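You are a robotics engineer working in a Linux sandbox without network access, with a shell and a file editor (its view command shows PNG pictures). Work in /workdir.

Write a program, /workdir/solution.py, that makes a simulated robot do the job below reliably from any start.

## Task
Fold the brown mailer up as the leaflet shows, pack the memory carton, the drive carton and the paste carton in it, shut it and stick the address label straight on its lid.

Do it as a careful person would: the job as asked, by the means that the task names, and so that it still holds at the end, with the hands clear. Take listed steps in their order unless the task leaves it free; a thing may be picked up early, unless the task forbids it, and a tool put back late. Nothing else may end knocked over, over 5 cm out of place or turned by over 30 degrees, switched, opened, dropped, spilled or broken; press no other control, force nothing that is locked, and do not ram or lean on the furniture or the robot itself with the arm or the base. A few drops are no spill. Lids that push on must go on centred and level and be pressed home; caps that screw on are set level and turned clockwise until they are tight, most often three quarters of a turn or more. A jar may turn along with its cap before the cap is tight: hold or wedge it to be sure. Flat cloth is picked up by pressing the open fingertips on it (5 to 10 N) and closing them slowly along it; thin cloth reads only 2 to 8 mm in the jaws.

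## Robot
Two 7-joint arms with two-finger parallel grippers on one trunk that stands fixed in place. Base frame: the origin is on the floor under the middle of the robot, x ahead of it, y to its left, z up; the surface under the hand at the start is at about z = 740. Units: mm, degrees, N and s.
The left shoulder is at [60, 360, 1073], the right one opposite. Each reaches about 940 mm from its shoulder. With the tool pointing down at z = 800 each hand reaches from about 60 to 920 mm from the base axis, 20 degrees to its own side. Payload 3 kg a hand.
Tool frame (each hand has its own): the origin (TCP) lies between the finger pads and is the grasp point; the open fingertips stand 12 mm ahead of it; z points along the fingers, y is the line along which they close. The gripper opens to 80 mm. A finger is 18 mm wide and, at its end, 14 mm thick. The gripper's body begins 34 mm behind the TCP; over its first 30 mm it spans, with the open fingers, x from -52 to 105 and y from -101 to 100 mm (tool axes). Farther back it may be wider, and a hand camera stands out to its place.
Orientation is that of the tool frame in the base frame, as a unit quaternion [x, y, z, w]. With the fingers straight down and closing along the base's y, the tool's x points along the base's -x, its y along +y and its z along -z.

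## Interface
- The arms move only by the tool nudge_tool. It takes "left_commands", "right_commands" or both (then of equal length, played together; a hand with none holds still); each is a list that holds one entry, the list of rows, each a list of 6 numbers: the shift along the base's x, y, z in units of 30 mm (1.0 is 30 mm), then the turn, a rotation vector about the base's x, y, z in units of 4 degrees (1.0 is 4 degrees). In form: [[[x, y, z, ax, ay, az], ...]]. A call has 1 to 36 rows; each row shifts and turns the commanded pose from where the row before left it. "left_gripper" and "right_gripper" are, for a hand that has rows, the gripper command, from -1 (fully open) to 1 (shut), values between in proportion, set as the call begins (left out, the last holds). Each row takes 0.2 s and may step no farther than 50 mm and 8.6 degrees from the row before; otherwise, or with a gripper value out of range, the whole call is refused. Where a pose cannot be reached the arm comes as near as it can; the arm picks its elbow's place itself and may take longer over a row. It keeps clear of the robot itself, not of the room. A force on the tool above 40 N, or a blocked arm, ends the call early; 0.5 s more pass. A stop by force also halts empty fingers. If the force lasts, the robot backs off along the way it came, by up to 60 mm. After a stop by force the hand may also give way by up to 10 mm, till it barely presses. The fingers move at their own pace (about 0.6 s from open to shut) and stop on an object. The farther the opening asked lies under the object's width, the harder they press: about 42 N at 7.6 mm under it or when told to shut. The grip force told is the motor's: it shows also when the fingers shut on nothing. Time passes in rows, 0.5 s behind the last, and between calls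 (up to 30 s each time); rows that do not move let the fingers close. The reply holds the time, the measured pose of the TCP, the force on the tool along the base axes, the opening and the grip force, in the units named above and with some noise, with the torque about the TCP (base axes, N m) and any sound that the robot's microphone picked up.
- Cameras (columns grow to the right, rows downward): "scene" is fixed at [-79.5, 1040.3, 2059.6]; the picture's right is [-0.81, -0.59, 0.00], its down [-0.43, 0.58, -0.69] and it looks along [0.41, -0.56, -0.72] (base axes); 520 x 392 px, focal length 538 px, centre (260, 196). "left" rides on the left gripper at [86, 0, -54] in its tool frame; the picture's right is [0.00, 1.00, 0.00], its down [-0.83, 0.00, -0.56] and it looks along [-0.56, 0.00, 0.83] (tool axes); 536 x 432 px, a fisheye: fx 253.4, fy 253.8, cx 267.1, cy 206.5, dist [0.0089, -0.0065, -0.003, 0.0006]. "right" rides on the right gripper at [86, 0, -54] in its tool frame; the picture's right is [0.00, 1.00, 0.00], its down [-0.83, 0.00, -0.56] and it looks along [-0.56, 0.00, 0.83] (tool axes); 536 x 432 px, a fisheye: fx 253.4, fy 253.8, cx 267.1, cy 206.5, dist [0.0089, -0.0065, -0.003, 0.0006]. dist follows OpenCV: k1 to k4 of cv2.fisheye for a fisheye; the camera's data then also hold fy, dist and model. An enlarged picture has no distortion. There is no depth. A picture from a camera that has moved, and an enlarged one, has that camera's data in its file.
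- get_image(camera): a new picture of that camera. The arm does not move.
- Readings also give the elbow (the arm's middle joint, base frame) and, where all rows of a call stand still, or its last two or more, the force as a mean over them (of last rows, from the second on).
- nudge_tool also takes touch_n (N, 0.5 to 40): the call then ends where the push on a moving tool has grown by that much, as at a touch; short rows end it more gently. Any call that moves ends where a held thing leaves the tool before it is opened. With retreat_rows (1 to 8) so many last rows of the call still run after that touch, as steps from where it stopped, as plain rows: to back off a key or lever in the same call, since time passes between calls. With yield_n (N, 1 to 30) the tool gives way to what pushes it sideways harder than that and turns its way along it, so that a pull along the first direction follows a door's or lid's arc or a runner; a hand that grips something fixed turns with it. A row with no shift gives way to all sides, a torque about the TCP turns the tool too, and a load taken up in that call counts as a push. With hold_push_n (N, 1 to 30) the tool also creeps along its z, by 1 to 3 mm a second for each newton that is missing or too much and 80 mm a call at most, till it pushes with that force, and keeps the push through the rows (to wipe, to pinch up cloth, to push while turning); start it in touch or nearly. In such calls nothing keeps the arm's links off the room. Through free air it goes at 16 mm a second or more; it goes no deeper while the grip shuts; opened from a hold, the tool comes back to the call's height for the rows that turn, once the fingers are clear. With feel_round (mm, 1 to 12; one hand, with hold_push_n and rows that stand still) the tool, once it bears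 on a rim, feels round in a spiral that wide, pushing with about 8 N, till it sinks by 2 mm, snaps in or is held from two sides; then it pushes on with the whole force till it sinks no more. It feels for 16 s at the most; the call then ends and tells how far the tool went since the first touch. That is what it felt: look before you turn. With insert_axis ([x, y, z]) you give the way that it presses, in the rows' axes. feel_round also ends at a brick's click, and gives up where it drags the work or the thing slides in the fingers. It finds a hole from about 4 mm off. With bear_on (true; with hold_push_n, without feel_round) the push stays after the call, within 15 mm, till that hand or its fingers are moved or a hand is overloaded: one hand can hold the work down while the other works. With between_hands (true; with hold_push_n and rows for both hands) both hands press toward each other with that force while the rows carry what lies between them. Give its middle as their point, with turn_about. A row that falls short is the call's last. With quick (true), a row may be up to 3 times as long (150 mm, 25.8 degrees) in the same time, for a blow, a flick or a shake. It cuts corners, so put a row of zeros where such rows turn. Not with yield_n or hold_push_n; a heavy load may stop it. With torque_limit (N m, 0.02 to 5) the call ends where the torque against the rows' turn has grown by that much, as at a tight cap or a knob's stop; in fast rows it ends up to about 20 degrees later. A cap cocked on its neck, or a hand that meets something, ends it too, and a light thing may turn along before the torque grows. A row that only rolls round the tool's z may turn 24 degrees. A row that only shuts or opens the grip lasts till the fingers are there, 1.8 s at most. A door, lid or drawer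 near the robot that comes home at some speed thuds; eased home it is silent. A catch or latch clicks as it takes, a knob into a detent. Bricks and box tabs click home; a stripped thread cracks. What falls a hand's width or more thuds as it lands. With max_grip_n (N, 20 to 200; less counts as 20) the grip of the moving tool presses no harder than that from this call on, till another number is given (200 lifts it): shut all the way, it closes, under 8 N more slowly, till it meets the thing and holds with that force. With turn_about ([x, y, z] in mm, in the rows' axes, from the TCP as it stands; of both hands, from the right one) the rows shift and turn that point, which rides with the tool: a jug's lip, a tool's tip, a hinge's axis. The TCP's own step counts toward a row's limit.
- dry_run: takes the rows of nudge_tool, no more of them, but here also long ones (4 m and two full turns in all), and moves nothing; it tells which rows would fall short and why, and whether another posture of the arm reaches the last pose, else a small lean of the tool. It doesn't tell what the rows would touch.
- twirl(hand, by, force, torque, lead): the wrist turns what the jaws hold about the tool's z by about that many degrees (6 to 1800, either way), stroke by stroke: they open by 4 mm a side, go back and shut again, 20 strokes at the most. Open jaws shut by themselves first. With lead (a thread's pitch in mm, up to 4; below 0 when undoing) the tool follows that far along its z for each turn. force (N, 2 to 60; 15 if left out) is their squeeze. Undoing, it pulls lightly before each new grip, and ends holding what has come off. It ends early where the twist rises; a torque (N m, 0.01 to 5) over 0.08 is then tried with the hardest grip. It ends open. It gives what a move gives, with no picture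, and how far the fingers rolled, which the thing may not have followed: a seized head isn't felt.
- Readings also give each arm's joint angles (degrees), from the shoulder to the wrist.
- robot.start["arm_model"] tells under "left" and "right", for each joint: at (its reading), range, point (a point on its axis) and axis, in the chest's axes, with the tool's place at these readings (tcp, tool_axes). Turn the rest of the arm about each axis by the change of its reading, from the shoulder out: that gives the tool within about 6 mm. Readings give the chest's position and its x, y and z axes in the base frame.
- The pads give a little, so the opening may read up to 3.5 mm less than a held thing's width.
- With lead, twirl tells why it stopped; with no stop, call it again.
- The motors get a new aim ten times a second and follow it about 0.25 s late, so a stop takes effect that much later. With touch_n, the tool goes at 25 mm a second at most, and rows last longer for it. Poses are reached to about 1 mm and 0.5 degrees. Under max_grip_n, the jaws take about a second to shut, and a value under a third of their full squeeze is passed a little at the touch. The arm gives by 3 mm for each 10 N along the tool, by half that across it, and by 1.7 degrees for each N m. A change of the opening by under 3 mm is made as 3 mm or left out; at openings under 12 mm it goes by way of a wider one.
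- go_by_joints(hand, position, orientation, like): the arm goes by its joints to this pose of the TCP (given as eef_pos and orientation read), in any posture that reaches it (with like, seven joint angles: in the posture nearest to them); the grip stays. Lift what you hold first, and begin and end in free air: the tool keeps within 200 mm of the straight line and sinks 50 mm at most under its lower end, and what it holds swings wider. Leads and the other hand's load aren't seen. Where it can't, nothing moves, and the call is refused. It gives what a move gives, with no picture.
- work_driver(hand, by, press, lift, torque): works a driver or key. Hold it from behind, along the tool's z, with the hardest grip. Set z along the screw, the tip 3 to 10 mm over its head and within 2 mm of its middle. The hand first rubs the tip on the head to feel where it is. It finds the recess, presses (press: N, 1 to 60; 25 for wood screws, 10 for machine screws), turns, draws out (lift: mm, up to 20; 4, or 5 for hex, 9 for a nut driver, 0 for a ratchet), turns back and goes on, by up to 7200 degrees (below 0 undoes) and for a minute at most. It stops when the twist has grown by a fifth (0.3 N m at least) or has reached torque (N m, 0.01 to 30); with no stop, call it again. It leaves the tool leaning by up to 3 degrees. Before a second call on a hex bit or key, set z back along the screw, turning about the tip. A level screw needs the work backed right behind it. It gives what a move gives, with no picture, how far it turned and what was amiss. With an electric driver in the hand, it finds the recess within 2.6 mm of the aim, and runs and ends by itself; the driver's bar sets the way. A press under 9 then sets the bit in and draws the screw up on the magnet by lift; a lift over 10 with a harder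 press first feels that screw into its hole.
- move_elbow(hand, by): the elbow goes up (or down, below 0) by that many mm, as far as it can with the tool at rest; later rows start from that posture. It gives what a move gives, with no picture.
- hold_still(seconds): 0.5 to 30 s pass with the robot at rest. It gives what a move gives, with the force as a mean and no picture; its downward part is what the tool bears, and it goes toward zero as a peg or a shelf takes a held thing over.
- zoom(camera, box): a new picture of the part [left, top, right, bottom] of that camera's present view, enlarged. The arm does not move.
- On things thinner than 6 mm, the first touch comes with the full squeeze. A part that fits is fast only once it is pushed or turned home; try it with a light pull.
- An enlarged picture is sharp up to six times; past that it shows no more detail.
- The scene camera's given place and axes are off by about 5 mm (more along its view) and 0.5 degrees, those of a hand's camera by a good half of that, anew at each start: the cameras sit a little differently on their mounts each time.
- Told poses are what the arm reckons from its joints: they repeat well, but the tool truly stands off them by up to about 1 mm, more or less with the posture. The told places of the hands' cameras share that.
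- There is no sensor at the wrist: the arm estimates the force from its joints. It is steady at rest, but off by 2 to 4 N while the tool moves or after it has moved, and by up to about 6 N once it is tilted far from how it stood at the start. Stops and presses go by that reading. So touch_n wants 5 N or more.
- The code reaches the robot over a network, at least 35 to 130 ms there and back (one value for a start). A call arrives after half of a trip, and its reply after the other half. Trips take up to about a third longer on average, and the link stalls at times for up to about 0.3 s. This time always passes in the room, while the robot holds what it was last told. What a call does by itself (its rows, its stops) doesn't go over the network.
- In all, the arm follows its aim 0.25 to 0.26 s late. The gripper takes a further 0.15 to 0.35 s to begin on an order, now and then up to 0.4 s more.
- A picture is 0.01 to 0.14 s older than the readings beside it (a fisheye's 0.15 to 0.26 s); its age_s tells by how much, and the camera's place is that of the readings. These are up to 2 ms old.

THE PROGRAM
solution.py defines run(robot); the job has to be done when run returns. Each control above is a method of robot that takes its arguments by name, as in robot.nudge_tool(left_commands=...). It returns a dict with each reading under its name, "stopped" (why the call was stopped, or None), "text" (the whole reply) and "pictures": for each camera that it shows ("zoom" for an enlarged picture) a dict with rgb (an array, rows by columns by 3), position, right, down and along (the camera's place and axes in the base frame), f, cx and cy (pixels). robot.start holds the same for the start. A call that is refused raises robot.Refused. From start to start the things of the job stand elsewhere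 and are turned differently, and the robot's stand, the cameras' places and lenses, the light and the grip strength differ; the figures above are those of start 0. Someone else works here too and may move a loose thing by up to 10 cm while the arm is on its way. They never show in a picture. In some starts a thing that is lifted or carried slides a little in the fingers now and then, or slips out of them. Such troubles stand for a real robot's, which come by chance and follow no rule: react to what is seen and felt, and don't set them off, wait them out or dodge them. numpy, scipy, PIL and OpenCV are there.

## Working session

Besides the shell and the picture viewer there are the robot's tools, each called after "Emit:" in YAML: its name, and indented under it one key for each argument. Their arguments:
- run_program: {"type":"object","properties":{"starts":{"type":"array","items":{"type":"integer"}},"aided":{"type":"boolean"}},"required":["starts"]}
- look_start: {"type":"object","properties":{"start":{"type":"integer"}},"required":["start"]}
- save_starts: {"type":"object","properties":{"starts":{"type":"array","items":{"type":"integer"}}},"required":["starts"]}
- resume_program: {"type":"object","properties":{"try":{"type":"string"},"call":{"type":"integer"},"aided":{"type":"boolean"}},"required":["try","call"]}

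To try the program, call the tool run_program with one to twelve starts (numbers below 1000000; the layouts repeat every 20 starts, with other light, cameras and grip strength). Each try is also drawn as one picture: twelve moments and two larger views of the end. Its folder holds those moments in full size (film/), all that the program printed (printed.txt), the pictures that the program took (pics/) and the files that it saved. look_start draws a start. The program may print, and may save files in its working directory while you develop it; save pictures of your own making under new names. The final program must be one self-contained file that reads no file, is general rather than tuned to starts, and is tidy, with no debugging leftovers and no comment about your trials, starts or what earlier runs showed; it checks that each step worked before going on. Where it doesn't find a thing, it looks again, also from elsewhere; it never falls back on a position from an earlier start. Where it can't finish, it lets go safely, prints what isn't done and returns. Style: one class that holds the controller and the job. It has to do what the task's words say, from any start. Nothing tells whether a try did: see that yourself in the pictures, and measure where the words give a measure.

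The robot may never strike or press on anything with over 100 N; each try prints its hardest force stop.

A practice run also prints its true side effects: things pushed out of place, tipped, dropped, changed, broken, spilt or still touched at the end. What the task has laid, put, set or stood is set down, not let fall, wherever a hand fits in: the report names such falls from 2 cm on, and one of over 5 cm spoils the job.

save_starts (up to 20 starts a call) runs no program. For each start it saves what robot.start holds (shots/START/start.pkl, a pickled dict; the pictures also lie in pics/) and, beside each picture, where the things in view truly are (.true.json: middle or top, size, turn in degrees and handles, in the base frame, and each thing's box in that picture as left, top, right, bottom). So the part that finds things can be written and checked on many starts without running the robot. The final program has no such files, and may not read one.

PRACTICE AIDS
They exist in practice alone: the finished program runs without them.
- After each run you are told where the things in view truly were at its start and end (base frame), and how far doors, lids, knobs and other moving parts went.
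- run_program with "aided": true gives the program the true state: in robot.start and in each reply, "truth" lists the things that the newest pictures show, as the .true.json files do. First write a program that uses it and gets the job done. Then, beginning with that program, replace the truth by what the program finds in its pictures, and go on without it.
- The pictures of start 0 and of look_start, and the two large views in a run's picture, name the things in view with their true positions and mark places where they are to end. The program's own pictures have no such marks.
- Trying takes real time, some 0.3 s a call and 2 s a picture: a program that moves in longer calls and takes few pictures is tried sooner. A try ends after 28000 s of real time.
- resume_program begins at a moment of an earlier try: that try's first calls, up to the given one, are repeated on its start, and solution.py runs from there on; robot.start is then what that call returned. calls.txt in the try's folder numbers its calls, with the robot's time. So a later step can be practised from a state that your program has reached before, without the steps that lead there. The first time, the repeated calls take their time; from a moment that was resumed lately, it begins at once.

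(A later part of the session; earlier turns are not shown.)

```bash
cd /workdir; ls; wc -l src/*.py; cat src/a_head.py
```

```text
__pycache__
dev
final.py
pics
runs
shots
solution.py
src
start0
   328 src/a_head.py
    13 src/all.py
   319 src/b_see.py
   100 src/c_plan.py
   844 src/d_job.py
    11 src/hh.py
   143 src/kin.py
    44 src/mock.py
   158 src/overlay.py
    12 src/replay.py
    43 src/search.py
    23 src/t1.py
    15 src/t2.py
    17 src/t3.py
     9 src/t4.py
    21 src/t5.py
    22 src/t6.py
    28 src/t7.py
    16 src/t8.py
    15 src/walls.py
    19 src/worlds.py
    19 src/x1.py
  2219 total
"""Folds the mailer, packs the three cartons, shuts the lid and sticks the address label on it.

Lengths are in mm and angles in degrees. A pose is (position, rotation matrix) in the base frame,
and a place is (x, y, heading) on the table. The mailer's frame has its origin on the table under
the middle of its floor, u toward the lid and v to the left. A side is 1 for left and -1 for right.
"""
import itertools
import re

import cv2
import numpy as np
from scipy import ndimage
from scipy.spatial.transform import Rotation

LEFT, RIGHT = 'left', 'right'
HAND = {1: LEFT, -1: RIGHT}
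SIDE = {LEFT: 1, RIGHT: -1}
X, Y, Z = np.eye(3)
TABLE = 740.0
TIP = 12.0
HALF = 1.35


def vec(*values):
    return np.array(values, float)


def unit(vector):
    return vector / np.linalg.norm(vector)


def turn(axis, degrees):
    return Rotation.from_rotvec(np.radians(degrees) * axis).as_matrix()


def polar(degrees, along=1.0, across=0.0):
    c, s = np.cos(np.radians(degrees)), np.sin(np.radians(degrees))
    return vec(along * c - across * s, along * s + across * c)


def bearing(vector):
    return np.degrees(np.arctan2(vector[1], vector[0]))


def rising(degrees):
    """The direction that rises from +u by an angle."""
    return turn(-Y, degrees) @ X


def frame(z, x):
    z = unit(z)
    x = unit(x - z * (x @ z))
    return np.column_stack([x, np.cross(z, x), z])


def downward(camera, lean=0):
    """Fingers down and the camera toward a bearing; the hand leans toward its camera."""
    return turn(Z, camera) @ turn(Y, lean) @ frame(-Z, X)


def shifted(pose, shift):
    return pose[0] + shift, pose[1]


def ramp(values, low, high):
    return np.clip((values - low) / (high - low), 0, 1)


def lack(gap, wanted):
    return np.maximum(wanted - gap, 0) / 5


def wrap(degrees):
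    return (degrees + 180) % 360 - 180


def oblong(u0, u1, v0, v1):
    return [(u0, v0), (u1, v0), (u1, v1), (u0, v1)]


def mirrored(corners, su, sv):
    return [(su * u, sv * v) for u, v in corners]


EAR = [(59, 95.2), (59, 145), (65, 148), (107, 148), (121, 124), (123.3, 95.2)]
WING = [(128, 87), (130, 100), (138, 115), (153, 132), (174, 147), (208, 147), (228, 87)]
TUCK = [(234, 83), (278, 83), (291, 76), (296.5, 63)]
FRONT = [(-56.5, 95.2), (-125.3, 95.2), (-125.3, 12), (-116, 5)]
# name: parent, a point of the crease, the crease's axis, outline on the flat blank
PANELS = {
    'floor': (None, None, None, oblong(-56.5, 56.5, -98, 98)),
    'front': ('floor', (-56.5, 0), Y, FRONT + mirrored(FRONT, 1, -1)[::-1]),
    'back': ('floor', (56.5, 0), -Y, oblong(56.5, 124.5, -95.2, 95.2)),
    'lid': ('back', (124.5, 0), -Y, oblong(124.5, 234, -87, 87)),
    'tuck': ('lid', (234, 0), -Y, TUCK + mirrored(TUCK, 1, -1)[::-1]),
}
for _side, _name in HAND.items():
    PANELS.update({f'{_name} {part}': (parent, (0, _side * crease), _side * X, mirrored(corners, 1, _side))
                   for part, parent, crease, corners in (
                       ('front ear', 'front', 95.2, mirrored(EAR, -1, 1)),
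                       ('back ear', 'back', 95.2, EAR),
                       ('wing', 'lid', 87, WING),
                       ('outer', 'floor', 98, oblong(-58.5, 58.5, 98, 166.3)),
                       ('top', f'{_name} outer', 166.3, oblong(-54.5, 54.5, 166.3, 173.1)),
                       ('inner', f'{_name} top', 173.1, [(-54, 173.1), (54, 173.1), (51, 240.5), (-51, 240.5)]))})
# How a flat flap on the left is lifted by its edge: the point of its crease, the bearing and distance of the
# edge from there, the bearing of the camera, the hand's lean, and how far it moves aside after the first lift.
FLAPS = {
    'front': ((-56.5, 22), 180, 69, 90, 10, 58),
    'back ear': ((86, 95.2), 90, 53.3, 90, 8, 0),
    'wing': ((191, 87), 90, 60, 90, 8, 0),
    'inner': ((0, 169.7), 90, 70.8, 180, 0, 0),
}
LID_HINGE = vec(56.5, 0, 69.35)
LID_LENGTH = 109.5
LID_HOLD = 91.5, -1
# name: size, its v in the box, and the roll that keeps the outer finger off the wall
CARTONS = {'memory': ((85, 46, 16), 43, 6), 'drive': ((98, 40, 16), -46, -6), 'paste': ((90, 28, 17), -3, 0)}
LABEL_HEIGHT = 75.0
LABEL_V = -18.0
LABEL_PITCH = 50
# Postures of a resting arm: the camera's bearing and the lean of the left hand, and the joint angles. With the
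# elbow out for work from above and up for work from the side, the arms keep clear of each other and of their stops.
FROM_ABOVE = 90, 0, [-85, 74, 110, 127, -65, 95, -44]
FROM_SIDE = 90, 50, [20, -2, -36, 129, 48, 77, -128]
CAMERA_UP = -90, -50, [20, -2, -36, 129, 48, 77, 52]
HIGH_ELBOW = 90, 0, [-11, -10, 11, 133, 2, 57, -92]

CELL = 5.0
GRID = np.stack(np.meshgrid(np.arange(100, 1100, CELL), np.arange(-650, 750, CELL), [TABLE], indexing='ij'), axis=-1)[:, :, 0]
SHOULDER = {LEFT: vec(60, 360), RIGHT: vec(60, -360)}
REACH = 775
WORK_PLACE = vec(485, 40, 0)
BOX_PLACE = vec(505, 10, 5)
# In the mailer's frame: the blank, where the hands' bodies and the fingers come down to the height of the
# feeder and of a carton, and where the box and its upright lid keep a hand from a carton.
BLANK = [panel[3] for panel in PANELS.values()]
HANDS = [oblong(-200, 190, -200, 198), oblong(-200, 104, -275, 272), oblong(-110, 56, -310, 310), oblong(-42, 36, -362, 362)]
FINGERS = [oblong(70, 102, -176, 0), oblong(175, 207, -175, 0), oblong(-14, 14, -278, 0)]
SHUTTING = [oblong(-100, 115, -245, 245), oblong(-60, 225, -150, 100)]
WRISTS = (-20, 285, 345, 1), (-88, 105, 340, 0.2)
BESIDE_BOX = [oblong(-20, 130, -258, 0), oblong(-130, 0, -210, 0)]


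class MailerJob:
    def __init__(self, robot):
        self.robot = robot
        self.reading = dict(robot.start)
        self.aim = {hand: self.pose(hand) for hand in SIDE}
        self.mounts = {hand: np.zeros(6) for hand in SIDE}
        self.rims = {name: self.outline([(*corner, HALF) for corner in panel[3]]) for name, panel in PANELS.items()}
        self.postures = dict.fromkeys(SIDE)
        self.clicks = 0
        self.place = None
        self.folds = dict.fromkeys(PANELS, 0.0)
        self.holder = self.held_by = self.anchor = None
        self.cartons = {}
        self.carried = None
        self.label = None
        self.near_edge = self.right_edge = self.back = None
        self.work_place = None

    # ---- Controller ----

    def call(self, control, **arguments):
        try:
            reply = getattr(self.robot, control)(**arguments)
        except self.robot.Refused as refusal:
            raise RuntimeError(f'{control} was refused: {refusal}') from None
        self.reading.update(reply)
        self.clicks += reply['text'].partition('heard:')[2].partition('\n')[0].count('click')
        return reply

    def pose(self, hand):
        return vec(*self.reading[hand + '_eef_pos']), Rotation.from_quat(self.reading[hand + '_orientation']).as_matrix()

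    def opening(self, hand):
        return self.reading[hand + '_grip_width']

    def force(self, hand):
        return vec(*self.reading[hand + '_contact_force'])

    @staticmethod
    def rows(poses, step, spin):
        """Rows that lead through the poses, none longer than the step or turning more than the spin."""
        rows = []
        for (start, before), (end, after) in zip(poses, poses[1:]):
            shift, twist = end - start, Rotation.from_matrix(after @ before.T).as_rotvec(degrees=True)
            count = max(1, int(np.ceil(max(np.linalg.norm(shift) / step, np.linalg.norm(twist) / spin) - 1e-6)))
            rows += [np.r_[shift / 30 / count, twist / 4 / count].tolist()] * count
        return rows

    def rows_played(self):
        """After a stop that only tells of card leaving the jaws, how many rows had been played; else 0."""
        stop = self.reading['stopped'] or ''
        return int(re.search(r'row (\d+)', stop)[1]) if 'held thing left' in stop and not self.carried else 0

    def play(self, paths, step=25, spin=6, grips=None, **options):
        """Takes each hand through its poses. Gives what ended that early, or None."""
        rows = {hand: self.rows([self.aim[hand], *poses], step, spin) for hand, poses in paths.items()}
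        count = max(len(entry) for entry in rows.values())
        options.update({hand + '_gripper': float(1 - opening / 40) for hand, opening in (grips or {}).items() if opening is not None})
        for first in range(0, count, 36):
            for hand, entry in rows.items():
                options[hand + '_commands'] = [(entry + [[0.0] * 6] * count)[first:min(first + 36, count)]]
            reply = self.call('nudge_tool', **options)
            if reply['stopped']:
                break
        if self.rows_played():
            paths = {hand: [pose for index, pose in enumerate(poses, 1) if index == len(poses)
                            or len(self.rows([self.aim[hand], *poses[:index]], step, spin)) >= first + self.rows_played()]
                     for hand, poses in paths.items()}
            self.aim = {hand: self.pose(hand) for hand in SIDE}
            return self.play(paths, step, spin, **options)
        trouble = reply['stopped']
        if trouble:
            self.aim = {hand: self.pose(hand) for hand in SIDE}
            return trouble
        for hand, poses in paths.items():
            position, rotation = self.pose(hand)
            off = np.linalg.norm(position - poses[-1][0])
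            skew = np.degrees(Rotation.from_matrix(rotation @ poses[-1][1].T).magnitude())
            astray = np.linalg.norm(self.force(hand)) < 5 and (off > 2.5 or skew > 2)
            short = 'short by' in reply['text']
            self.aim[hand] = (position, rotation) if short or astray else poses[-1]
            if short and (off > 8 or skew > 6):
                trouble = f'the {hand} arm falls short'
        return trouble

    def move(self, hand, poses, step=25, spin=6, grip=None, **options):
        trouble = self.play({hand: poses}, step, spin, {hand: grip}, **options)
        if trouble:
            raise RuntimeError(trouble)

    def shift(self, hand, shift, step=35):
        self.move(hand, [shifted(self.aim[hand], shift)], step)

    def grip(self, hand, opening, rows=2, **options):
        self.move(hand, [self.aim[hand]] * rows, grip=opening, **options)

    def wait(self, seconds):
        self.call('hold_still', seconds=seconds)

    def winding(self, hand, pose):
        """The way to a pose that turns the camera round the side on which the wrist has room."""
        start, middle = self.aim[hand], 95 * SIDE[hand]
        change = wrap(bearing(pose[1][:, 0]) - middle) - wrap(bearing(start[1][:, 0]) - middle)
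        return [((start[0] + pose[0]) / 2, turn(Z, change / 2) @ start[1]), pose] if abs(change) > 150 else [pose]

    def hop(self, hand, pose, height=100, grip=None, step=25):
        """Goes up, across with the fingertips at that height or more, and down to a pose."""
        def lifted(low):
            return shifted(low, Z * max(TABLE + TIP + height - low[0][2], 0))

        if self.aim[hand][0][2] < TABLE + TIP + height - 1:
            self.move(hand, [lifted(self.aim[hand])], 45)
        self.move(hand, self.winding(hand, lifted(pose)), 48, 8.5, grip)
        if pose[0][2] < TABLE + TIP + height - 1:
            self.move(hand, [pose], step)

    def push(self, hand, axis, force, poses):
        """Goes through the poses, one a row, keeping up a push along the axis. Gives the push at the end."""
        self.call('nudge_tool', **{hand + '_commands': [self.rows(poses, 50, 8.6)]}, hold_push_n=force, insert_axis=axis.tolist())
        if self.rows_played():
            return self.push(hand, axis, force, poses[self.rows_played() - 1:])
        pushing = -self.force(hand) @ axis
        self.aim[hand] = self.pose(hand)[0] + axis * max(pushing, 0) * 0.35, poses[-1][1]
        return pushing

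    def press_down(self, hand, force, rows=8):
        return self.push(hand, -Z, force, [self.aim[hand]] * rows)

    def swing(self, hand, pose, like):
        """Goes to a pose by the joints, into the posture nearest to the given angles."""
        order = dict(hand=hand, position=pose[0].tolist(), orientation=Rotation.from_matrix(pose[1]).as_quat().tolist(), like=like)
        try:
            reply = self.call('go_by_joints', **order)
        except RuntimeError:
            self.play({hand: self.winding(hand, pose)}, 48, 8.5)
            reply = self.call('go_by_joints', **order)
        self.aim[hand] = self.pose(hand)
        if reply['stopped']:
            raise RuntimeError(reply['stopped'])

    def chain(self, hand, angles):
        """For rows of joint angles: the tool's position and rotation, and each joint's axis and a point on it."""
        model = self.robot.start['arm_model'][hand]
        rotation, shift, axes, points = np.tile(np.eye(3), (len(angles), 1, 1)), vec(*self.reading['chest position']), [], []
        for axis, point, change in zip(model['axis'], model['point'], (angles - model['at']).T):
            axes.append(rotation @ axis)
            points.append(rotation @ point + shift)
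            rotation = rotation @ turn(unit(vec(*axis)), change[:, None])
            shift = points[-1] - rotation @ point
        return rotation @ model['tcp'] + shift, rotation @ np.transpose(model['tool_axes']), np.stack(axes, 1), np.stack(points, 1)

    def posture_for(self, hand, poses):
        """Joint angles at the first pose from which the arm follows the others far from its stops, with its elbow high."""
        low, high = np.transpose(self.robot.start['arm_model'][hand]['range'])
        angles, first, merit = np.random.default_rng(0).uniform(low + 15, high - 15, (300, 7)), None, 25
        for pose in poses:
            before = angles
            for _ in range(70 if first is None else 8):
                position, rotation, axes, points = self.chain(hand, angles)
                error = np.hstack([(pose[0] - position) / 300, Rotation.from_matrix(pose[1] @ rotation.transpose(0, 2, 1)).as_rotvec()])
                off = np.linalg.norm(error, axis=1, keepdims=True)
                slopes = np.concatenate([np.cross(axes, position[:, None] - points) / 300, axes], axis=2)
                change = slopes @ np.linalg.solve(slopes.transpose(0, 2, 1) @ slopes + 1e-3 * np.eye(6), error[..., None])
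                angles = np.clip(angles + np.degrees(change[..., 0]) / np.maximum(off / 0.3, 1), low, high)
            if first is None:
                first = before = angles
            merit = np.min([np.broadcast_to(merit, len(angles)), np.minimum(angles - low, high - angles).min(1), 25 - 3000 * off[:, 0],
                            50 - abs(angles - before).max(1), (points[:, 3, 2] - 1000) / 5, (SIDE[hand] * points[:, 3, 1] - 30) / 4], axis=0)
        return first[np.argmax(merit - 0.01 * abs(first - self.reading[hand + '_joint angles']).sum(1))].tolist()

    def rest(self, hand, posture=FROM_ABOVE):
        """Takes a hand high up on its own side, and its arm into a known posture."""
        camera, lean, angles = posture
        pose = vec(540, SIDE[hand] * 360, 1050), downward(SIDE[hand] * camera, lean)
        above = shifted(self.aim[hand], Z * max(1020 - self.aim[hand][0][2], 0))
        self.play({hand: [above, ((above[0] + 2 * pose[0]) / 3, above[1])]}, 48)
        self.swing(hand, pose, angles)
        self.postures[hand] = posture

    def picture(self, hand):
        """A view from a hand's camera, taken once the arm has settled."""
        self.wait(0.5)
        return self.develop(hand, self.call('get_image', camera=hand)['pictures'][hand])
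```

```bash
cd /workdir; cat src/b_see.py
```

```text
    # ---- Pictures ----

    def develop(self, hand, picture):
        """A picture with its colour maps, its camera's data and the parts that the robot hides."""
        rgb = np.asarray(picture['rgb'], np.float32)
        white = np.median(rgb[-22:-4, 200:336].reshape(-1, 3), axis=0)
        view = {key: picture[key] for key in ('f', 'fy', 'cx', 'cy', 'dist')}
        view.update(hand=hand, at=vec(*picture['position']),
                    axes=np.column_stack([picture[key] for key in ('right', 'down', 'along')]))
        logs = np.log(cv2.GaussianBlur(rgb * (white.mean() / white), (0, 0), 0.7) + 10)
        patch = logs[20:290:3, 110:430:3].reshape(-1, 3)
        greys = patch[np.ptp(patch, axis=1) < 0.16]
        if len(greys) > 500:
            logs -= np.median(greys - greys.mean(1, keepdims=True), axis=0)
        red, green, blue = logs.transpose(2, 0, 1)
        view['logs'] = logs
        view['card'] = ramp(red - blue, 0.06, 0.42) * ramp(green - blue - 0.5 * (red - green), -0.02, 0.06) \
            * ramp(red - green, -0.06, 0.02)
        view['memory'] = ramp(green - np.maximum(red, blue), 0.08, 0.24)
        view['drive'] = ramp(np.minimum(blue - green, (blue - red) / 2), 0.04, 0.18)
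        view['paste'] = ramp(red - green - 1.5 * np.maximum(green - blue, 0), 0.05, 0.22)
        for name in CARTONS:
            view[name] = np.maximum(view[name], ndimage.binary_erosion(ndimage.binary_fill_holes(view[name] > 0.5)))
        view['light'] = ramp(np.exp(logs.mean(2) - np.median(patch)), 0.45, 1.55)
        hidden = np.ones(red.shape, np.uint8)
        cv2.circle(hidden, (int(view['cx']), int(view['cy'])), 262, 0, -1)
        hidden[[0, 1, -2, -1]] = hidden[:, [0, 1, -2, -1]] = 1
        view['round'] = 1 - hidden.astype(np.float32)
        for owner in HAND.values():
            balls = self.balls(self.pose(owner), self.opening(owner))
            if owner == hand:
                balls = balls[balls[:, 3] < 45][:-1]
            else:
                arm = np.linspace(balls[-2, :3], self.reading[owner + '_elbow'], 8)
                balls = np.vstack([balls, np.column_stack([arm, np.full(8, 85)])])
            spots = self.project(view, balls[:, :3])
            sizes = np.arcsin(np.minimum(balls[:, 3] / np.linalg.norm(balls[:, :3] - view['at'], axis=1), 1))
            for spot, size in zip(spots, sizes):
                cv2.circle(hidden, (int(spot[0]), int(spot[1])), int(1.05 * view['f'] * size + 2), 1, -1)
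        view['seen'] = 1 - hidden.astype(np.float32)
        return view

    @staticmethod
    def balls(pose, opening):
        """Balls (x, y, z, radius) that cover a hand: fingers, body, wrist and, last, the camera."""
        parts = [(0, s * (opening / 2 + 7 + 12 * t), 5 - 38 * t, 13 + 5 * t) for s in (1, -1) for t in np.linspace(0, 1, 4)]
        parts += [(0, y, -67, 44) for y in np.linspace(-68, 68, 5)]
        parts += [(0, 0, -118, 70), (0, 0, -165, 62), (0, 0, -215, 62), (88, 0, -54, 25)]
        parts = np.array(parts, float)
        return np.column_stack([parts[:, :3] @ pose[1].T + pose[0], parts[:, 3]])

    def project(self, view, points):
        """Pixels of base-frame points in a fisheye view, allowing for how the camera sits on its mount."""
        mount = self.mounts[view['hand']]
        local = ((points - view['at']) @ view['axes'] - mount[:3]) @ turn(mount[3:], 1)
        radius = np.hypot(local[..., 0], local[..., 1]) + 1e-9
        angle = np.arctan2(radius, local[..., 2])
        bent = angle * np.polyval([*view['dist'][::-1], 1], np.minimum(angle, 1.4) ** 2) / radius
        return np.stack([view['cx'] - 0.5 + view['f'] * bent * local[..., 0],
                         view['cy'] - 0.5 + view['fy'] * bent * local[..., 1]], axis=-1)

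    @staticmethod
    def sample(image, pixels, order=1):
        return ndimage.map_coordinates(image, [pixels[..., 1], pixels[..., 0]], order=order)

    @staticmethod
    def outline(corners, step=4.0):
        """Points along a closed polygon."""
        corners = np.array(corners, float)
        return np.vstack([np.linspace(a, b, int(np.linalg.norm(b - a) / step) + 1, endpoint=False)
                          for a, b in zip(corners, np.roll(corners, -1, axis=0))])

    @staticmethod
    def spread(faces, step):
        """Points inside convex faces."""
        points = np.vstack([face.mean(0) + share * (face - face.mean(0)) for face in faces for share in (0.3, 0.6, 0.88)])
        return points[np.unique(np.round(points / step), axis=0, return_index=True)[1]]

    @staticmethod
    def placed(points, place):
        """Points of a thing that stands on the table at (x, y, heading)."""
        return points @ turn(Z, place[2]).T + vec(place[0], place[1], TABLE)

    def mailer_faces(self, folds, eye=None):
        """Outline of each panel in the mailer's frame: the face that shows from the eye, else the middle."""
        moves, faces = {}, {}
        for name, (parent, crease, axis, _) in PANELS.items():
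            rotation, shift = moves.get(parent, (np.eye(3), np.zeros(3)))
            if parent:
                bend, pivot = turn(axis, folds.get(name, 0)), vec(*crease, HALF)
                rotation, shift = rotation @ bend, shift + rotation @ (pivot - bend @ pivot)
            moves[name] = rotation, shift
            faces[name] = self.rims[name] @ rotation.T + shift
            if eye is not None:
                faces[name] += HALF * np.sign((eye - faces[name][0]) @ rotation[:, 2]) * rotation[:, 2]
        return faces

    def carton_faces(self, size):
        """The coloured faces of a carton; a white stripe runs along its top."""
        a, b, height = size[0] / 2, size[1] / 2, size[2]
        foot = oblong(-a, a, -b, b)
        faces = [[(*p, height) for p in oblong(-a, a, -0.2 * b, b)]]
        faces += [[(*p, 0), (*q, 0), (*q, height), (*p, height)] for p, q in zip(foot, foot[1:] + foot[:1])]
        return [self.outline(face, 3) for face in faces]

    def locate(self, views, colour, shape, inside, outside, guess, span, step, tries=4):
        """Looks for a thing within the span (x, y, heading) of the guess.

        The inside points should show the colour and the outside ones should not. Gives its place
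        and a score, which is above 0.5 for a good match.
        """
        maps = [(cv2.GaussianBlur(view[colour], (0, 0), 1.5) * 2 - 1) * view['seen'] for view in views]
        points = np.vstack([inside, outside])
        weights = np.r_[np.full(len(inside), 0.5 / len(inside)), np.full(len(outside), -0.5 / len(outside))]

        def ranked(centre, span, step):
            xs, ys, headings = (c + np.arange(-int(s / d), int(s / d) + 1) * d for c, s, d in zip(centre, span, step))
            shifts = np.stack(np.meshgrid(xs, ys, [TABLE], indexing='ij'), axis=-1).reshape(-1, 1, 3)
            scores = np.array([sum(self.sample(image, self.project(view, points @ turn(Z, heading).T + shifts), 0) @ weights
                                   for view, image in zip(views, maps)) for heading in headings])
            return [(scores[k].max(), vec(*shifts[scores[k].argmax(), 0, :2], wrap(headings[k])))
                    for k in np.argsort(-scores.max(1))]

        step, found = vec(*step), []
        for _, start in ranked(guess, span, step)[:tries]:
            start = ranked(start, step * 1.01, step / 3)[0][1]
            place, agree, _ = self.fit(views, colour, shape, start, (10, 10, 8))
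            seen = sum(self.sample(view['seen'], self.project(view, self.placed(points, place)), 0) @ abs(weights) for view in views)
            found.append(((ranked(place, (0, 0, 0), step)[0][0] / max(seen, 0.4) + agree) / 2, place))
        score, place = max(found, key=lambda entry: entry[0])
        return place, score

    def edges(self, view, colour, faces, reach):
        """Where the picture has the edges that belong to the silhouette of the faces.

        Gives the indices of the outline points that found one, their normals and the edges' offsets
        along them, and how many points were looking.
        """
        rings = [self.project(view, face) for face in faces]
        filled = np.zeros(view['seen'].shape, np.uint8)
        for ring in rings:
            cv2.fillPoly(filled, [np.round(ring * 8).astype(np.int32)], 1, shift=3)
        pixels = np.vstack(rings)
        tangents = np.vstack([np.roll(ring, -1, axis=0) - np.roll(ring, 1, axis=0) for ring in rings])
        normals = tangents[:, ::-1] * (1, -1) / (np.linalg.norm(tangents, axis=1, keepdims=True) + 1e-9)
        ahead, behind = (sum(self.sample(filled, pixels + s * k * normals, 0).astype(int) for k in (2, 4)) for s in (1, -1))
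        normals *= np.sign(behind - ahead)[:, None]
        steps = np.arange(-reach - 3, reach + 3.1, 0.5)
        lines = pixels[:, None] + steps[:, None] * normals[:, None]
        index = np.flatnonzero((abs(behind - ahead) == 2) & (self.sample(view['seen'], lines, 0).min(1) > 0))
        slope = -ndimage.gaussian_filter1d(self.sample(view[colour], lines[index]), 2, axis=1, order=1, mode='nearest')
        peak = (slope * np.exp(-0.5 * (steps / reach) ** 2))[:, 5:-5].argmax(1) + 5
        before, top, after = (slope[np.arange(len(index)), peak + k] for k in (-1, 0, 1))
        found = (top > (0.02 if colour == 'light' else 0.04)) & (top > 0.97 * np.maximum(before, after))
        offsets = steps[peak] + np.clip(0.25 * (after - before) / np.maximum(2 * top - before - after, 1e-6), -0.5, 0.5)
        keep = index[found]
        return keep, normals[keep], (pixels[keep] * normals[keep]).sum(1) + offsets[found], len(index)

    def fit(self, views, colour, shape, guess, slack, reaches=(10, 5, 3, 2)):
        """Fits the values of shape(values, view), a list of faces, to the edges of a colour map.

        The slack tells how far each value may be off. Gives the values, the share of the outline that
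        agrees with them, and how uncertain each value remains.
        """
        guess, slack = np.array(guess, float), np.array(slack, float)
        values = guess.copy()
        for reach in reaches:
            matches = [self.edges(view, colour, shape(values, view), reach) for view in views]

            def misses(trial):
                return np.concatenate([(self.project(view, np.vstack(shape(trial, view))[keep]) * normals).sum(1) - aims
                                       for view, (keep, normals, aims, _) in zip(views, matches)])

            miss = misses(values)
            slopes = np.column_stack([(misses(values + nudge) - miss) / 0.05 for nudge in 0.05 * np.eye(len(values))])
            change = np.zeros(len(values))
            for scale in np.geomspace(reach, reach / 4, 5):
                weights = 0.3 / (1 + ((miss + slopes @ change) / scale) ** 2) ** 2
                normal = slopes.T * weights @ slopes + np.diag(slack ** -2)
                change = -np.linalg.solve(normal, slopes.T * weights @ miss + (values - guess) / slack ** 2)
            values = values + change
        agree = np.count_nonzero(abs(misses(values)) < 1.6) / max(sum(match[3] for match in matches), 25)
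        return values, agree, np.sqrt(np.diag(np.linalg.inv(normal)))

    def mailer_shape(self, values, view, folds):
        eye = (view['at'] - vec(values[0], values[1], TABLE)) @ turn(Z, values[2])
        return [self.placed(face, values) for face in self.mailer_faces(folds, eye).values()]

    def calibrate(self, views, place):
        """Finds how both cameras sit on their mounts from views of the flat blank, and the blank's place."""
        def shape(values, view):
            self.mounts = {LEFT: values[3:9], RIGHT: values[9:]}
            return self.mailer_shape(values, view, {})

        values, agree, _ = self.fit(views, 'card', shape, [*place, *np.zeros(12)],
                                    [30, 30, 10] + [3, 3, 3, 0.35, 0.35, 0.35] * 2, (10, 6, 4, 3, 2, 2))
        return values[:3], agree

    def find_mailer(self, views, guess, span):
        faces = self.mailer_faces(self.folds).values()
        low, high = np.vstack(list(faces)).min(0) - 25, np.vstack(list(faces)).max(0) + 25
        outside = self.outline([(*p, 0) for p in oblong(low[0], high[0], low[1], high[1])], 60)
        return self.locate(views, 'card', lambda values, view: self.mailer_shape(values, view, self.folds),
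                           self.spread(faces, 28), outside, guess, span, (24, 24, 10), 2)

    def silhouette(self, view, place, folds):
        filled = np.zeros(view['seen'].shape, np.uint8)
        for face in self.mailer_shape(place, view, folds):
            cv2.fillPoly(filled, [np.round(self.project(view, face) * 8).astype(np.int32)], 1, shift=3)
        return filled

    def overlap(self, views, place):
        """How well the mailer at a place covers the card that the views show near it, from 0 to 1."""
        shared = either = 0
        for view in views:
            filled = self.silhouette(view, place, self.folds)
            near = cv2.dilate(filled, np.ones((31, 31), np.uint8)) * view['seen']
            card = np.maximum(view['card'], filled * np.max([view[name] for name in CARTONS], axis=0)) > 0.4
            shared += (near * (card & (filled > 0))).sum()
            either += (near * (card | (filled > 0))).sum()
        return shared / max(either, 2000)

    def scan(self, views, names):
        """The angles of the named folds, in coarse steps, at which the mailer's silhouette covers the card best."""
        gains = [(np.minimum(view['card'], 0.8) - 0.4) * view['seen'] for view in views]

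        def score(angles):
            folds = {**self.folds, **dict(zip(names, angles))}
            return sum((self.silhouette(view, self.place, folds) * gain).sum() for view, gain in zip(views, gains)) \
                - 0.5 * sum(abs(folds[name] - self.folds[name]) for name in names)

        expected = tuple(self.folds[name] for name in names)
        return dict(zip(names, max([expected, *itertools.product(range(0, 121, 12), repeat=len(names))], key=score)))

    def look(self, *hands, folds=()):
        """Updates the mailer's place and the named folds from new pictures. Gives how far it was from its last place."""
        views, before = [self.picture(hand) for hand in hands], self.place

        def shape(values, view):
            return self.mailer_shape(values, view, {**self.folds, **dict(zip(folds, values[3:]))})

        self.place = self.fit(views, 'card', lambda values, view: shape(values[:3], view), before, (6, 6, 3))[0]
        if self.overlap(views, self.place) < 0.8:
            self.place = max(self.place, self.find_mailer(views, before, (125, 125, 40))[0], key=lambda place: self.overlap(views, place))
        if folds:
            self.folds.update(self.scan(views, folds))
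            values = self.fit(views, 'card', shape, [*self.place, *(self.folds[name] for name in folds)], [4, 4, 2] + [8] * len(folds))[0]
            self.place = values[:3]
            self.folds.update(zip(folds, values[3:]))
        if self.overlap(views, self.place) < 0.65:
            self.place = before
            raise RuntimeError('the mailer is not seen')
        if self.holder:
            self.hold(self.holder, self.held_by)
        return self.distance(before, self.place)

    @staticmethod
    def distance(place, other):
        return np.hypot(*(place - other)[:2]) + 1.5 * abs(wrap(place[2] - other[2]))

    def find_carton(self, views, name, guess, span):
        length, width, height = CARTONS[name][0]
        faces = self.carton_faces(CARTONS[name][0])
        outside = self.outline([(*p, height / 2) for p in oblong(-length / 2 - 14, length / 2 + 14, -width / 2 - 14, width / 2 + 14)], 14)
        return self.locate(views, name, lambda values, view: [self.placed(face, values) for face in faces],
                           self.spread(faces, 11), outside, guess, (span, span, 170), (12, 12, 20))

    def find_label(self, views, guess, span):
        """The label lies on the black feeder; its heading runs from its free end toward the feeder."""
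        face = self.outline([(*p, LABEL_HEIGHT) for p in oblong(-42.5, 42.5, -30, 30)], 3)
        dark = [(u, v, LABEL_HEIGHT) for u in range(-2, 95, 12) for v in range(-48, 49, 12) if abs(v) > 38 or u > 50]
        return self.locate(views, 'light', lambda values, view: [self.placed(face, values)],
                           self.spread([face], 11), dark, guess, span, (14, 14, 14), 6)

    def map_table(self, views):
        """Finds the table's near and right edges and where the bare table ends at the back."""
        ring = self.placed(self.outline([(*p, 0) for p in oblong(-100, 270, -200, 200)], 10), self.place)
        votes = np.zeros(GRID.shape[:2])
        for view in views:
            logs = cv2.GaussianBlur(view['logs'], (0, 0), 1.2)
            slope = np.hypot(*(cv2.Sobel(logs, cv2.CV_32F, 1 - k, k) / 8 for k in (0, 1))).max(2)
            smooth = (slope < 0.015) & (view['seen'] > 0) & (view['card'] < 0.3)
            patches, _ = ndimage.label(ndimage.binary_opening(smooth, iterations=2))
            hits = np.bincount(self.sample(patches, self.project(view, ring), 0), minlength=patches.max() + 1)
            hits[0] = 0
            bare = ndimage.binary_dilation((hits >= 4)[patches], iterations=3)
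            pixels = self.project(view, GRID)
            votes += self.sample(view['seen'], pixels, 0) * (3.0 * self.sample(bare, pixels, 0) - 2)
        bare = ndimage.binary_opening(votes > 0, iterations=2)
        things = np.vstack([self.carton_rim(name, place) for name, place in self.cartons.items()]
                           + [self.placed(self.rims['floor'], self.place)])
        self.near_edge, self.right_edge = (self.table_edge(views, things.min(0), axis) for axis in (0, 1))
        things = np.vstack([things, self.feeder_rim(), *(self.placed(rim, self.place) for rim in self.rims.values())])
        bare[tuple(np.clip((things - GRID[0, 0])[:, :2] // CELL, 0, np.subtract(bare.shape, 1)).astype(int).T)] = True
        ends = ndimage.grey_closing(np.where(bare, GRID[..., 0], 0).max(0), 30)
        self.back = np.column_stack([ends, GRID[0, :, 1:]])[(ends > things[:, 0].mean()) & (GRID[0, :, 1] > self.right_edge + 35)][::2]

    def table_edge(self, views, corner, axis):
        """The first straight edge that crosses an axis, going down that axis from a point on the table."""
        down, across = np.eye(3)[axis], np.eye(3)[1 - axis]
        lines = vec(*corner[:2], TABLE) - np.arange(-5, 200, 2.5)[:, None, None] * down + np.linspace(0, 550, 60)[:, None] * across
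        marks = counts = shown = 0
        for view in views:
            inner, outer = (self.project(view, lines + k * down) for k in (5, -5))
            seen = self.sample(view['seen'], inner, 0) * self.sample(view['seen'], outer, 0)
            things = np.max([view[name] for name in CARTONS], axis=0)
            bare = seen * (self.sample(np.maximum(view['card'], things), inner, 0) < 0.3) * (self.sample(things, outer, 0) < 0.3)
            contrast = np.max([abs(self.sample(logs, inner) - self.sample(logs, outer)) for logs in view['logs'].transpose(2, 0, 1)], axis=0)
            marks, counts, shown = marks + (bare * ramp(contrast, 0.02, 0.08)).sum(1), counts + bare.sum(1), shown + seen.sum(1)
        return lines[np.argmax(marks / np.maximum(counts, 0.4 * shown + 10) > 0.6), 0, axis] - 5

    def carton_rim(self, name, place, room=0):
        length, width, _ = CARTONS[name][0]
        return self.placed(self.outline([(*p, 0) for p in oblong(-length / 2, length / 2, -width / 2 - room, width / 2 + room)], 12), place)

    def feeder_rim(self):
        half = [(-43, 30), (-19, 30), (-19, 60), (100, 60)]
        return self.placed(self.outline([(*p, 0) for p in half + mirrored(half, 1, -1)[::-1]], 12), self.label)
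```

```bash
cd /workdir; cat src/c_plan.py
```

```text
    # ---- Room to work ----

    @staticmethod
    def zone(polygons):
        """Distance to a set of polygons in the mailer's frame, below zero inside, on a raster of 2 mm."""
        free = np.ones((600, 600), np.uint8)
        for polygon in polygons:
            cv2.fillPoly(free, [np.round(np.array(polygon) / 2 + 300).astype(np.int32)], 0)
        return 2 * (ndimage.distance_transform_edt(free) - ndimage.distance_transform_edt(1 - free))

    @staticmethod
    def gaps(zone, points, places):
        """Distances from base-frame points to a zone, with the mailer at each of the places."""
        offsets = (points[:, 0] - places[..., :1]) + 1j * (points[:, 1] - places[..., 1:2])
        local = offsets * np.exp(-1j * np.radians(places[..., 2:]))
        return zone[tuple(np.clip(part / 2 + 300.5, 0, 599).astype(int) for part in (local.imag, local.real))]

    def route(self, goals, bulge):
        """Places that the blank passes on its way to each goal."""
        shares = np.linspace(0, 1, 13)[1:, None]
        change = goals[..., None, :] - self.place
        change[..., 2] = wrap(change[..., 2])
        return self.place + shares * change + np.sin(np.pi * shares) * vec(*bulge, 0)

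    def plan(self):
        """Chooses where to fold the blank, its way there, and new places for cartons that are in the way."""
        blank, hands, fingers, lid = (self.zone(polygons) for polygons in (BLANK, BLANK + HANDS, BLANK + FINGERS, BESIDE_BOX))
        goals = np.stack(np.meshgrid(np.arange(400, 601, 10.0), np.arange(-160, 261, 10.0), np.arange(-20, 31, 5.0)), -1).reshape(-1, 3)
        feeder = self.feeder_rim()
        costs = (((goals - WORK_PLACE) / (40, 110, 15)) ** 2).sum(1)
        costs += 12 * lack(10, abs(goals[:, 2] - 0.06 * goals[:, 1])) ** 2
        for side, hand in HAND.items():
            for u, v, wanted, weight in WRISTS:
                wrists = goals[:, :2] + polar(goals[:, 2], u, side * v).T
                costs += weight * lack(np.linalg.norm(wrists - SHOULDER[hand], axis=1), wanted) ** 2
        costs += lack(self.gaps(hands, feeder, goals).min(1), 18) ** 2 + lack(self.gaps(hands, self.back, goals).min(1), 5) ** 2
        for corner in oblong(-40, 30, -240, 240) + oblong(-90, 30, -100, 100):
            spots = goals[:, :2] + polar(goals[:, 2], *corner).T
            costs += lack(spots[:, 0] - self.near_edge, 0) ** 2 + lack(spots[:, 1] - self.right_edge, 15) ** 2
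        goals, costs = goals[np.argsort(costs)[:1500]], np.sort(costs)[:1500]
        in_way = {name: (self.gaps(fingers, self.carton_rim(name, place), goals).min(1) < 7)
                  | (self.gaps(lid, place[None], goals)[:, 0] < 0)
                  | (np.linalg.norm(place[:2] - SHOULDER[RIGHT]) > REACH + 15) for name, place in self.cartons.items()}
        options = []
        for bulge in [(0, 0)] + [polar(angle, size) for size in (35, 70, 110) for angle in range(0, 360, 45)]:
            routes = self.route(goals, bulge)
            total = costs + np.hypot(*bulge) / 40 + lack(routes[..., 0].min(1) - self.near_edge, 35) ** 2
            for points, wanted in ((feeder, 8), (self.back, 0)):
                wanted = min(wanted, self.gaps(blank, points, self.place).min())
                total += lack(self.gaps(blank, points, routes).min((1, 2)), wanted) ** 2
            moved = {name: in_way[name] | (self.gaps(blank, self.carton_rim(name, place), routes).min((1, 2)) < 5)
                     for name, place in self.cartons.items()}
            total += 1.5 * sum(moved.values())
            options += [(total[k], routes[k], [name for name in moved if moved[name][k]]) for k in np.argsort(total)[:300]]
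        options.sort(key=lambda option: option[0])
        for cost, route, names in options[:1] + options[1:40:3] + options[40:3000:25]:
            places = dict(self.cartons)
            for name in names:
                places[name] = self.parking(name, places, route, blank, fingers, lid)
                if places[name] is None:
                    break
            else:
                return route, {name: places[name] for name in names}, cost
        raise RuntimeError('there is no room to fold the mailer')

    def parking(self, name, places, route, blank, fingers, lid):
        """The nearest place where a carton is out of the way and easy to pick up again, or None."""
        spots = GRID[::2, ::2].reshape(-1, 3)
        reach = np.linalg.norm(spots[:, :2] - SHOULDER[RIGHT], axis=1)
        keep = (reach > 272) & (reach < REACH - 10) & (self.gaps(lid, spots, route[-1]) > 8) & (self.gaps(fingers, spots, route[-1]) > 20)
        keep &= ((spots - vec(*route[-1, :2], TABLE)) @ turn(Z, route[-1, 2]))[:, 1] < -120
        keep &= spots[:, 0] < np.interp(spots[:, 1], self.back[:, 1], ndimage.minimum_filter1d(self.back[:, 0], 21)) - 70
        spots, best = spots[keep & (spots[:, 0] > self.near_edge) & (spots[:, 1] > self.right_edge)], (np.inf, None)
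        for heading in range(0, 180, 30):
            rims, rooms = (spots[:, None] + self.carton_rim(name, (0, 0, heading), room) * (1, 1, 0) for room in (0, 22))

            def gap(zone, where, points=rims):
                return self.gaps(zone, points.reshape(-1, 3), where).reshape(len(where), *points.shape[:2]).min((0, 2))

            free = (rims[..., 0].min(1) > self.near_edge + 5) & (rims[..., 1].min(1) > self.right_edge + 5)
            free &= (gap(fingers, route[-1:]) > 12) & (gap(blank, np.vstack([self.place, route])) > 12)
            for other, place in places.items():
                if other != name:
                    length, width, _ = CARTONS[other][0]
                    local = abs((rooms - vec(*place[:2], TABLE)) @ turn(Z, place[2]))
                    free &= np.maximum(local[..., 0] - length / 2, local[..., 1] - width / 2).min(1) > 14
            costs = np.linalg.norm(spots[:, :2] - places[name][:2], axis=1) + abs(wrap(2 * (heading - places[name][2]))) / 6
            if free.any() and costs[free].min() < best[0]:
                best = costs[free].min(), vec(*spots[free][costs[free].argmin(), :2], heading)
        return best[1]

    def box_place(self):
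        """Where the packed box suits both arms and leaves them room."""
        goals = np.stack(np.meshgrid(np.arange(420, 561, 10.0), np.arange(-120, 201, 10.0), (0, 5, 10)), -1).reshape(-1, 3)
        zone = self.zone(SHUTTING)
        costs = (((goals - BOX_PLACE) / (20, 50, 6)) ** 2).sum(1)
        costs += lack(self.gaps(zone, self.feeder_rim(), goals).min(1), 15) ** 2 + lack(self.gaps(zone, self.back, goals).min(1), 0) ** 2 / 4
        costs += lack(goals[:, 0] - self.near_edge, 60) ** 2 + lack(goals[:, 1] - self.right_edge, 130) ** 2
        return goals[costs.argmin()]
```

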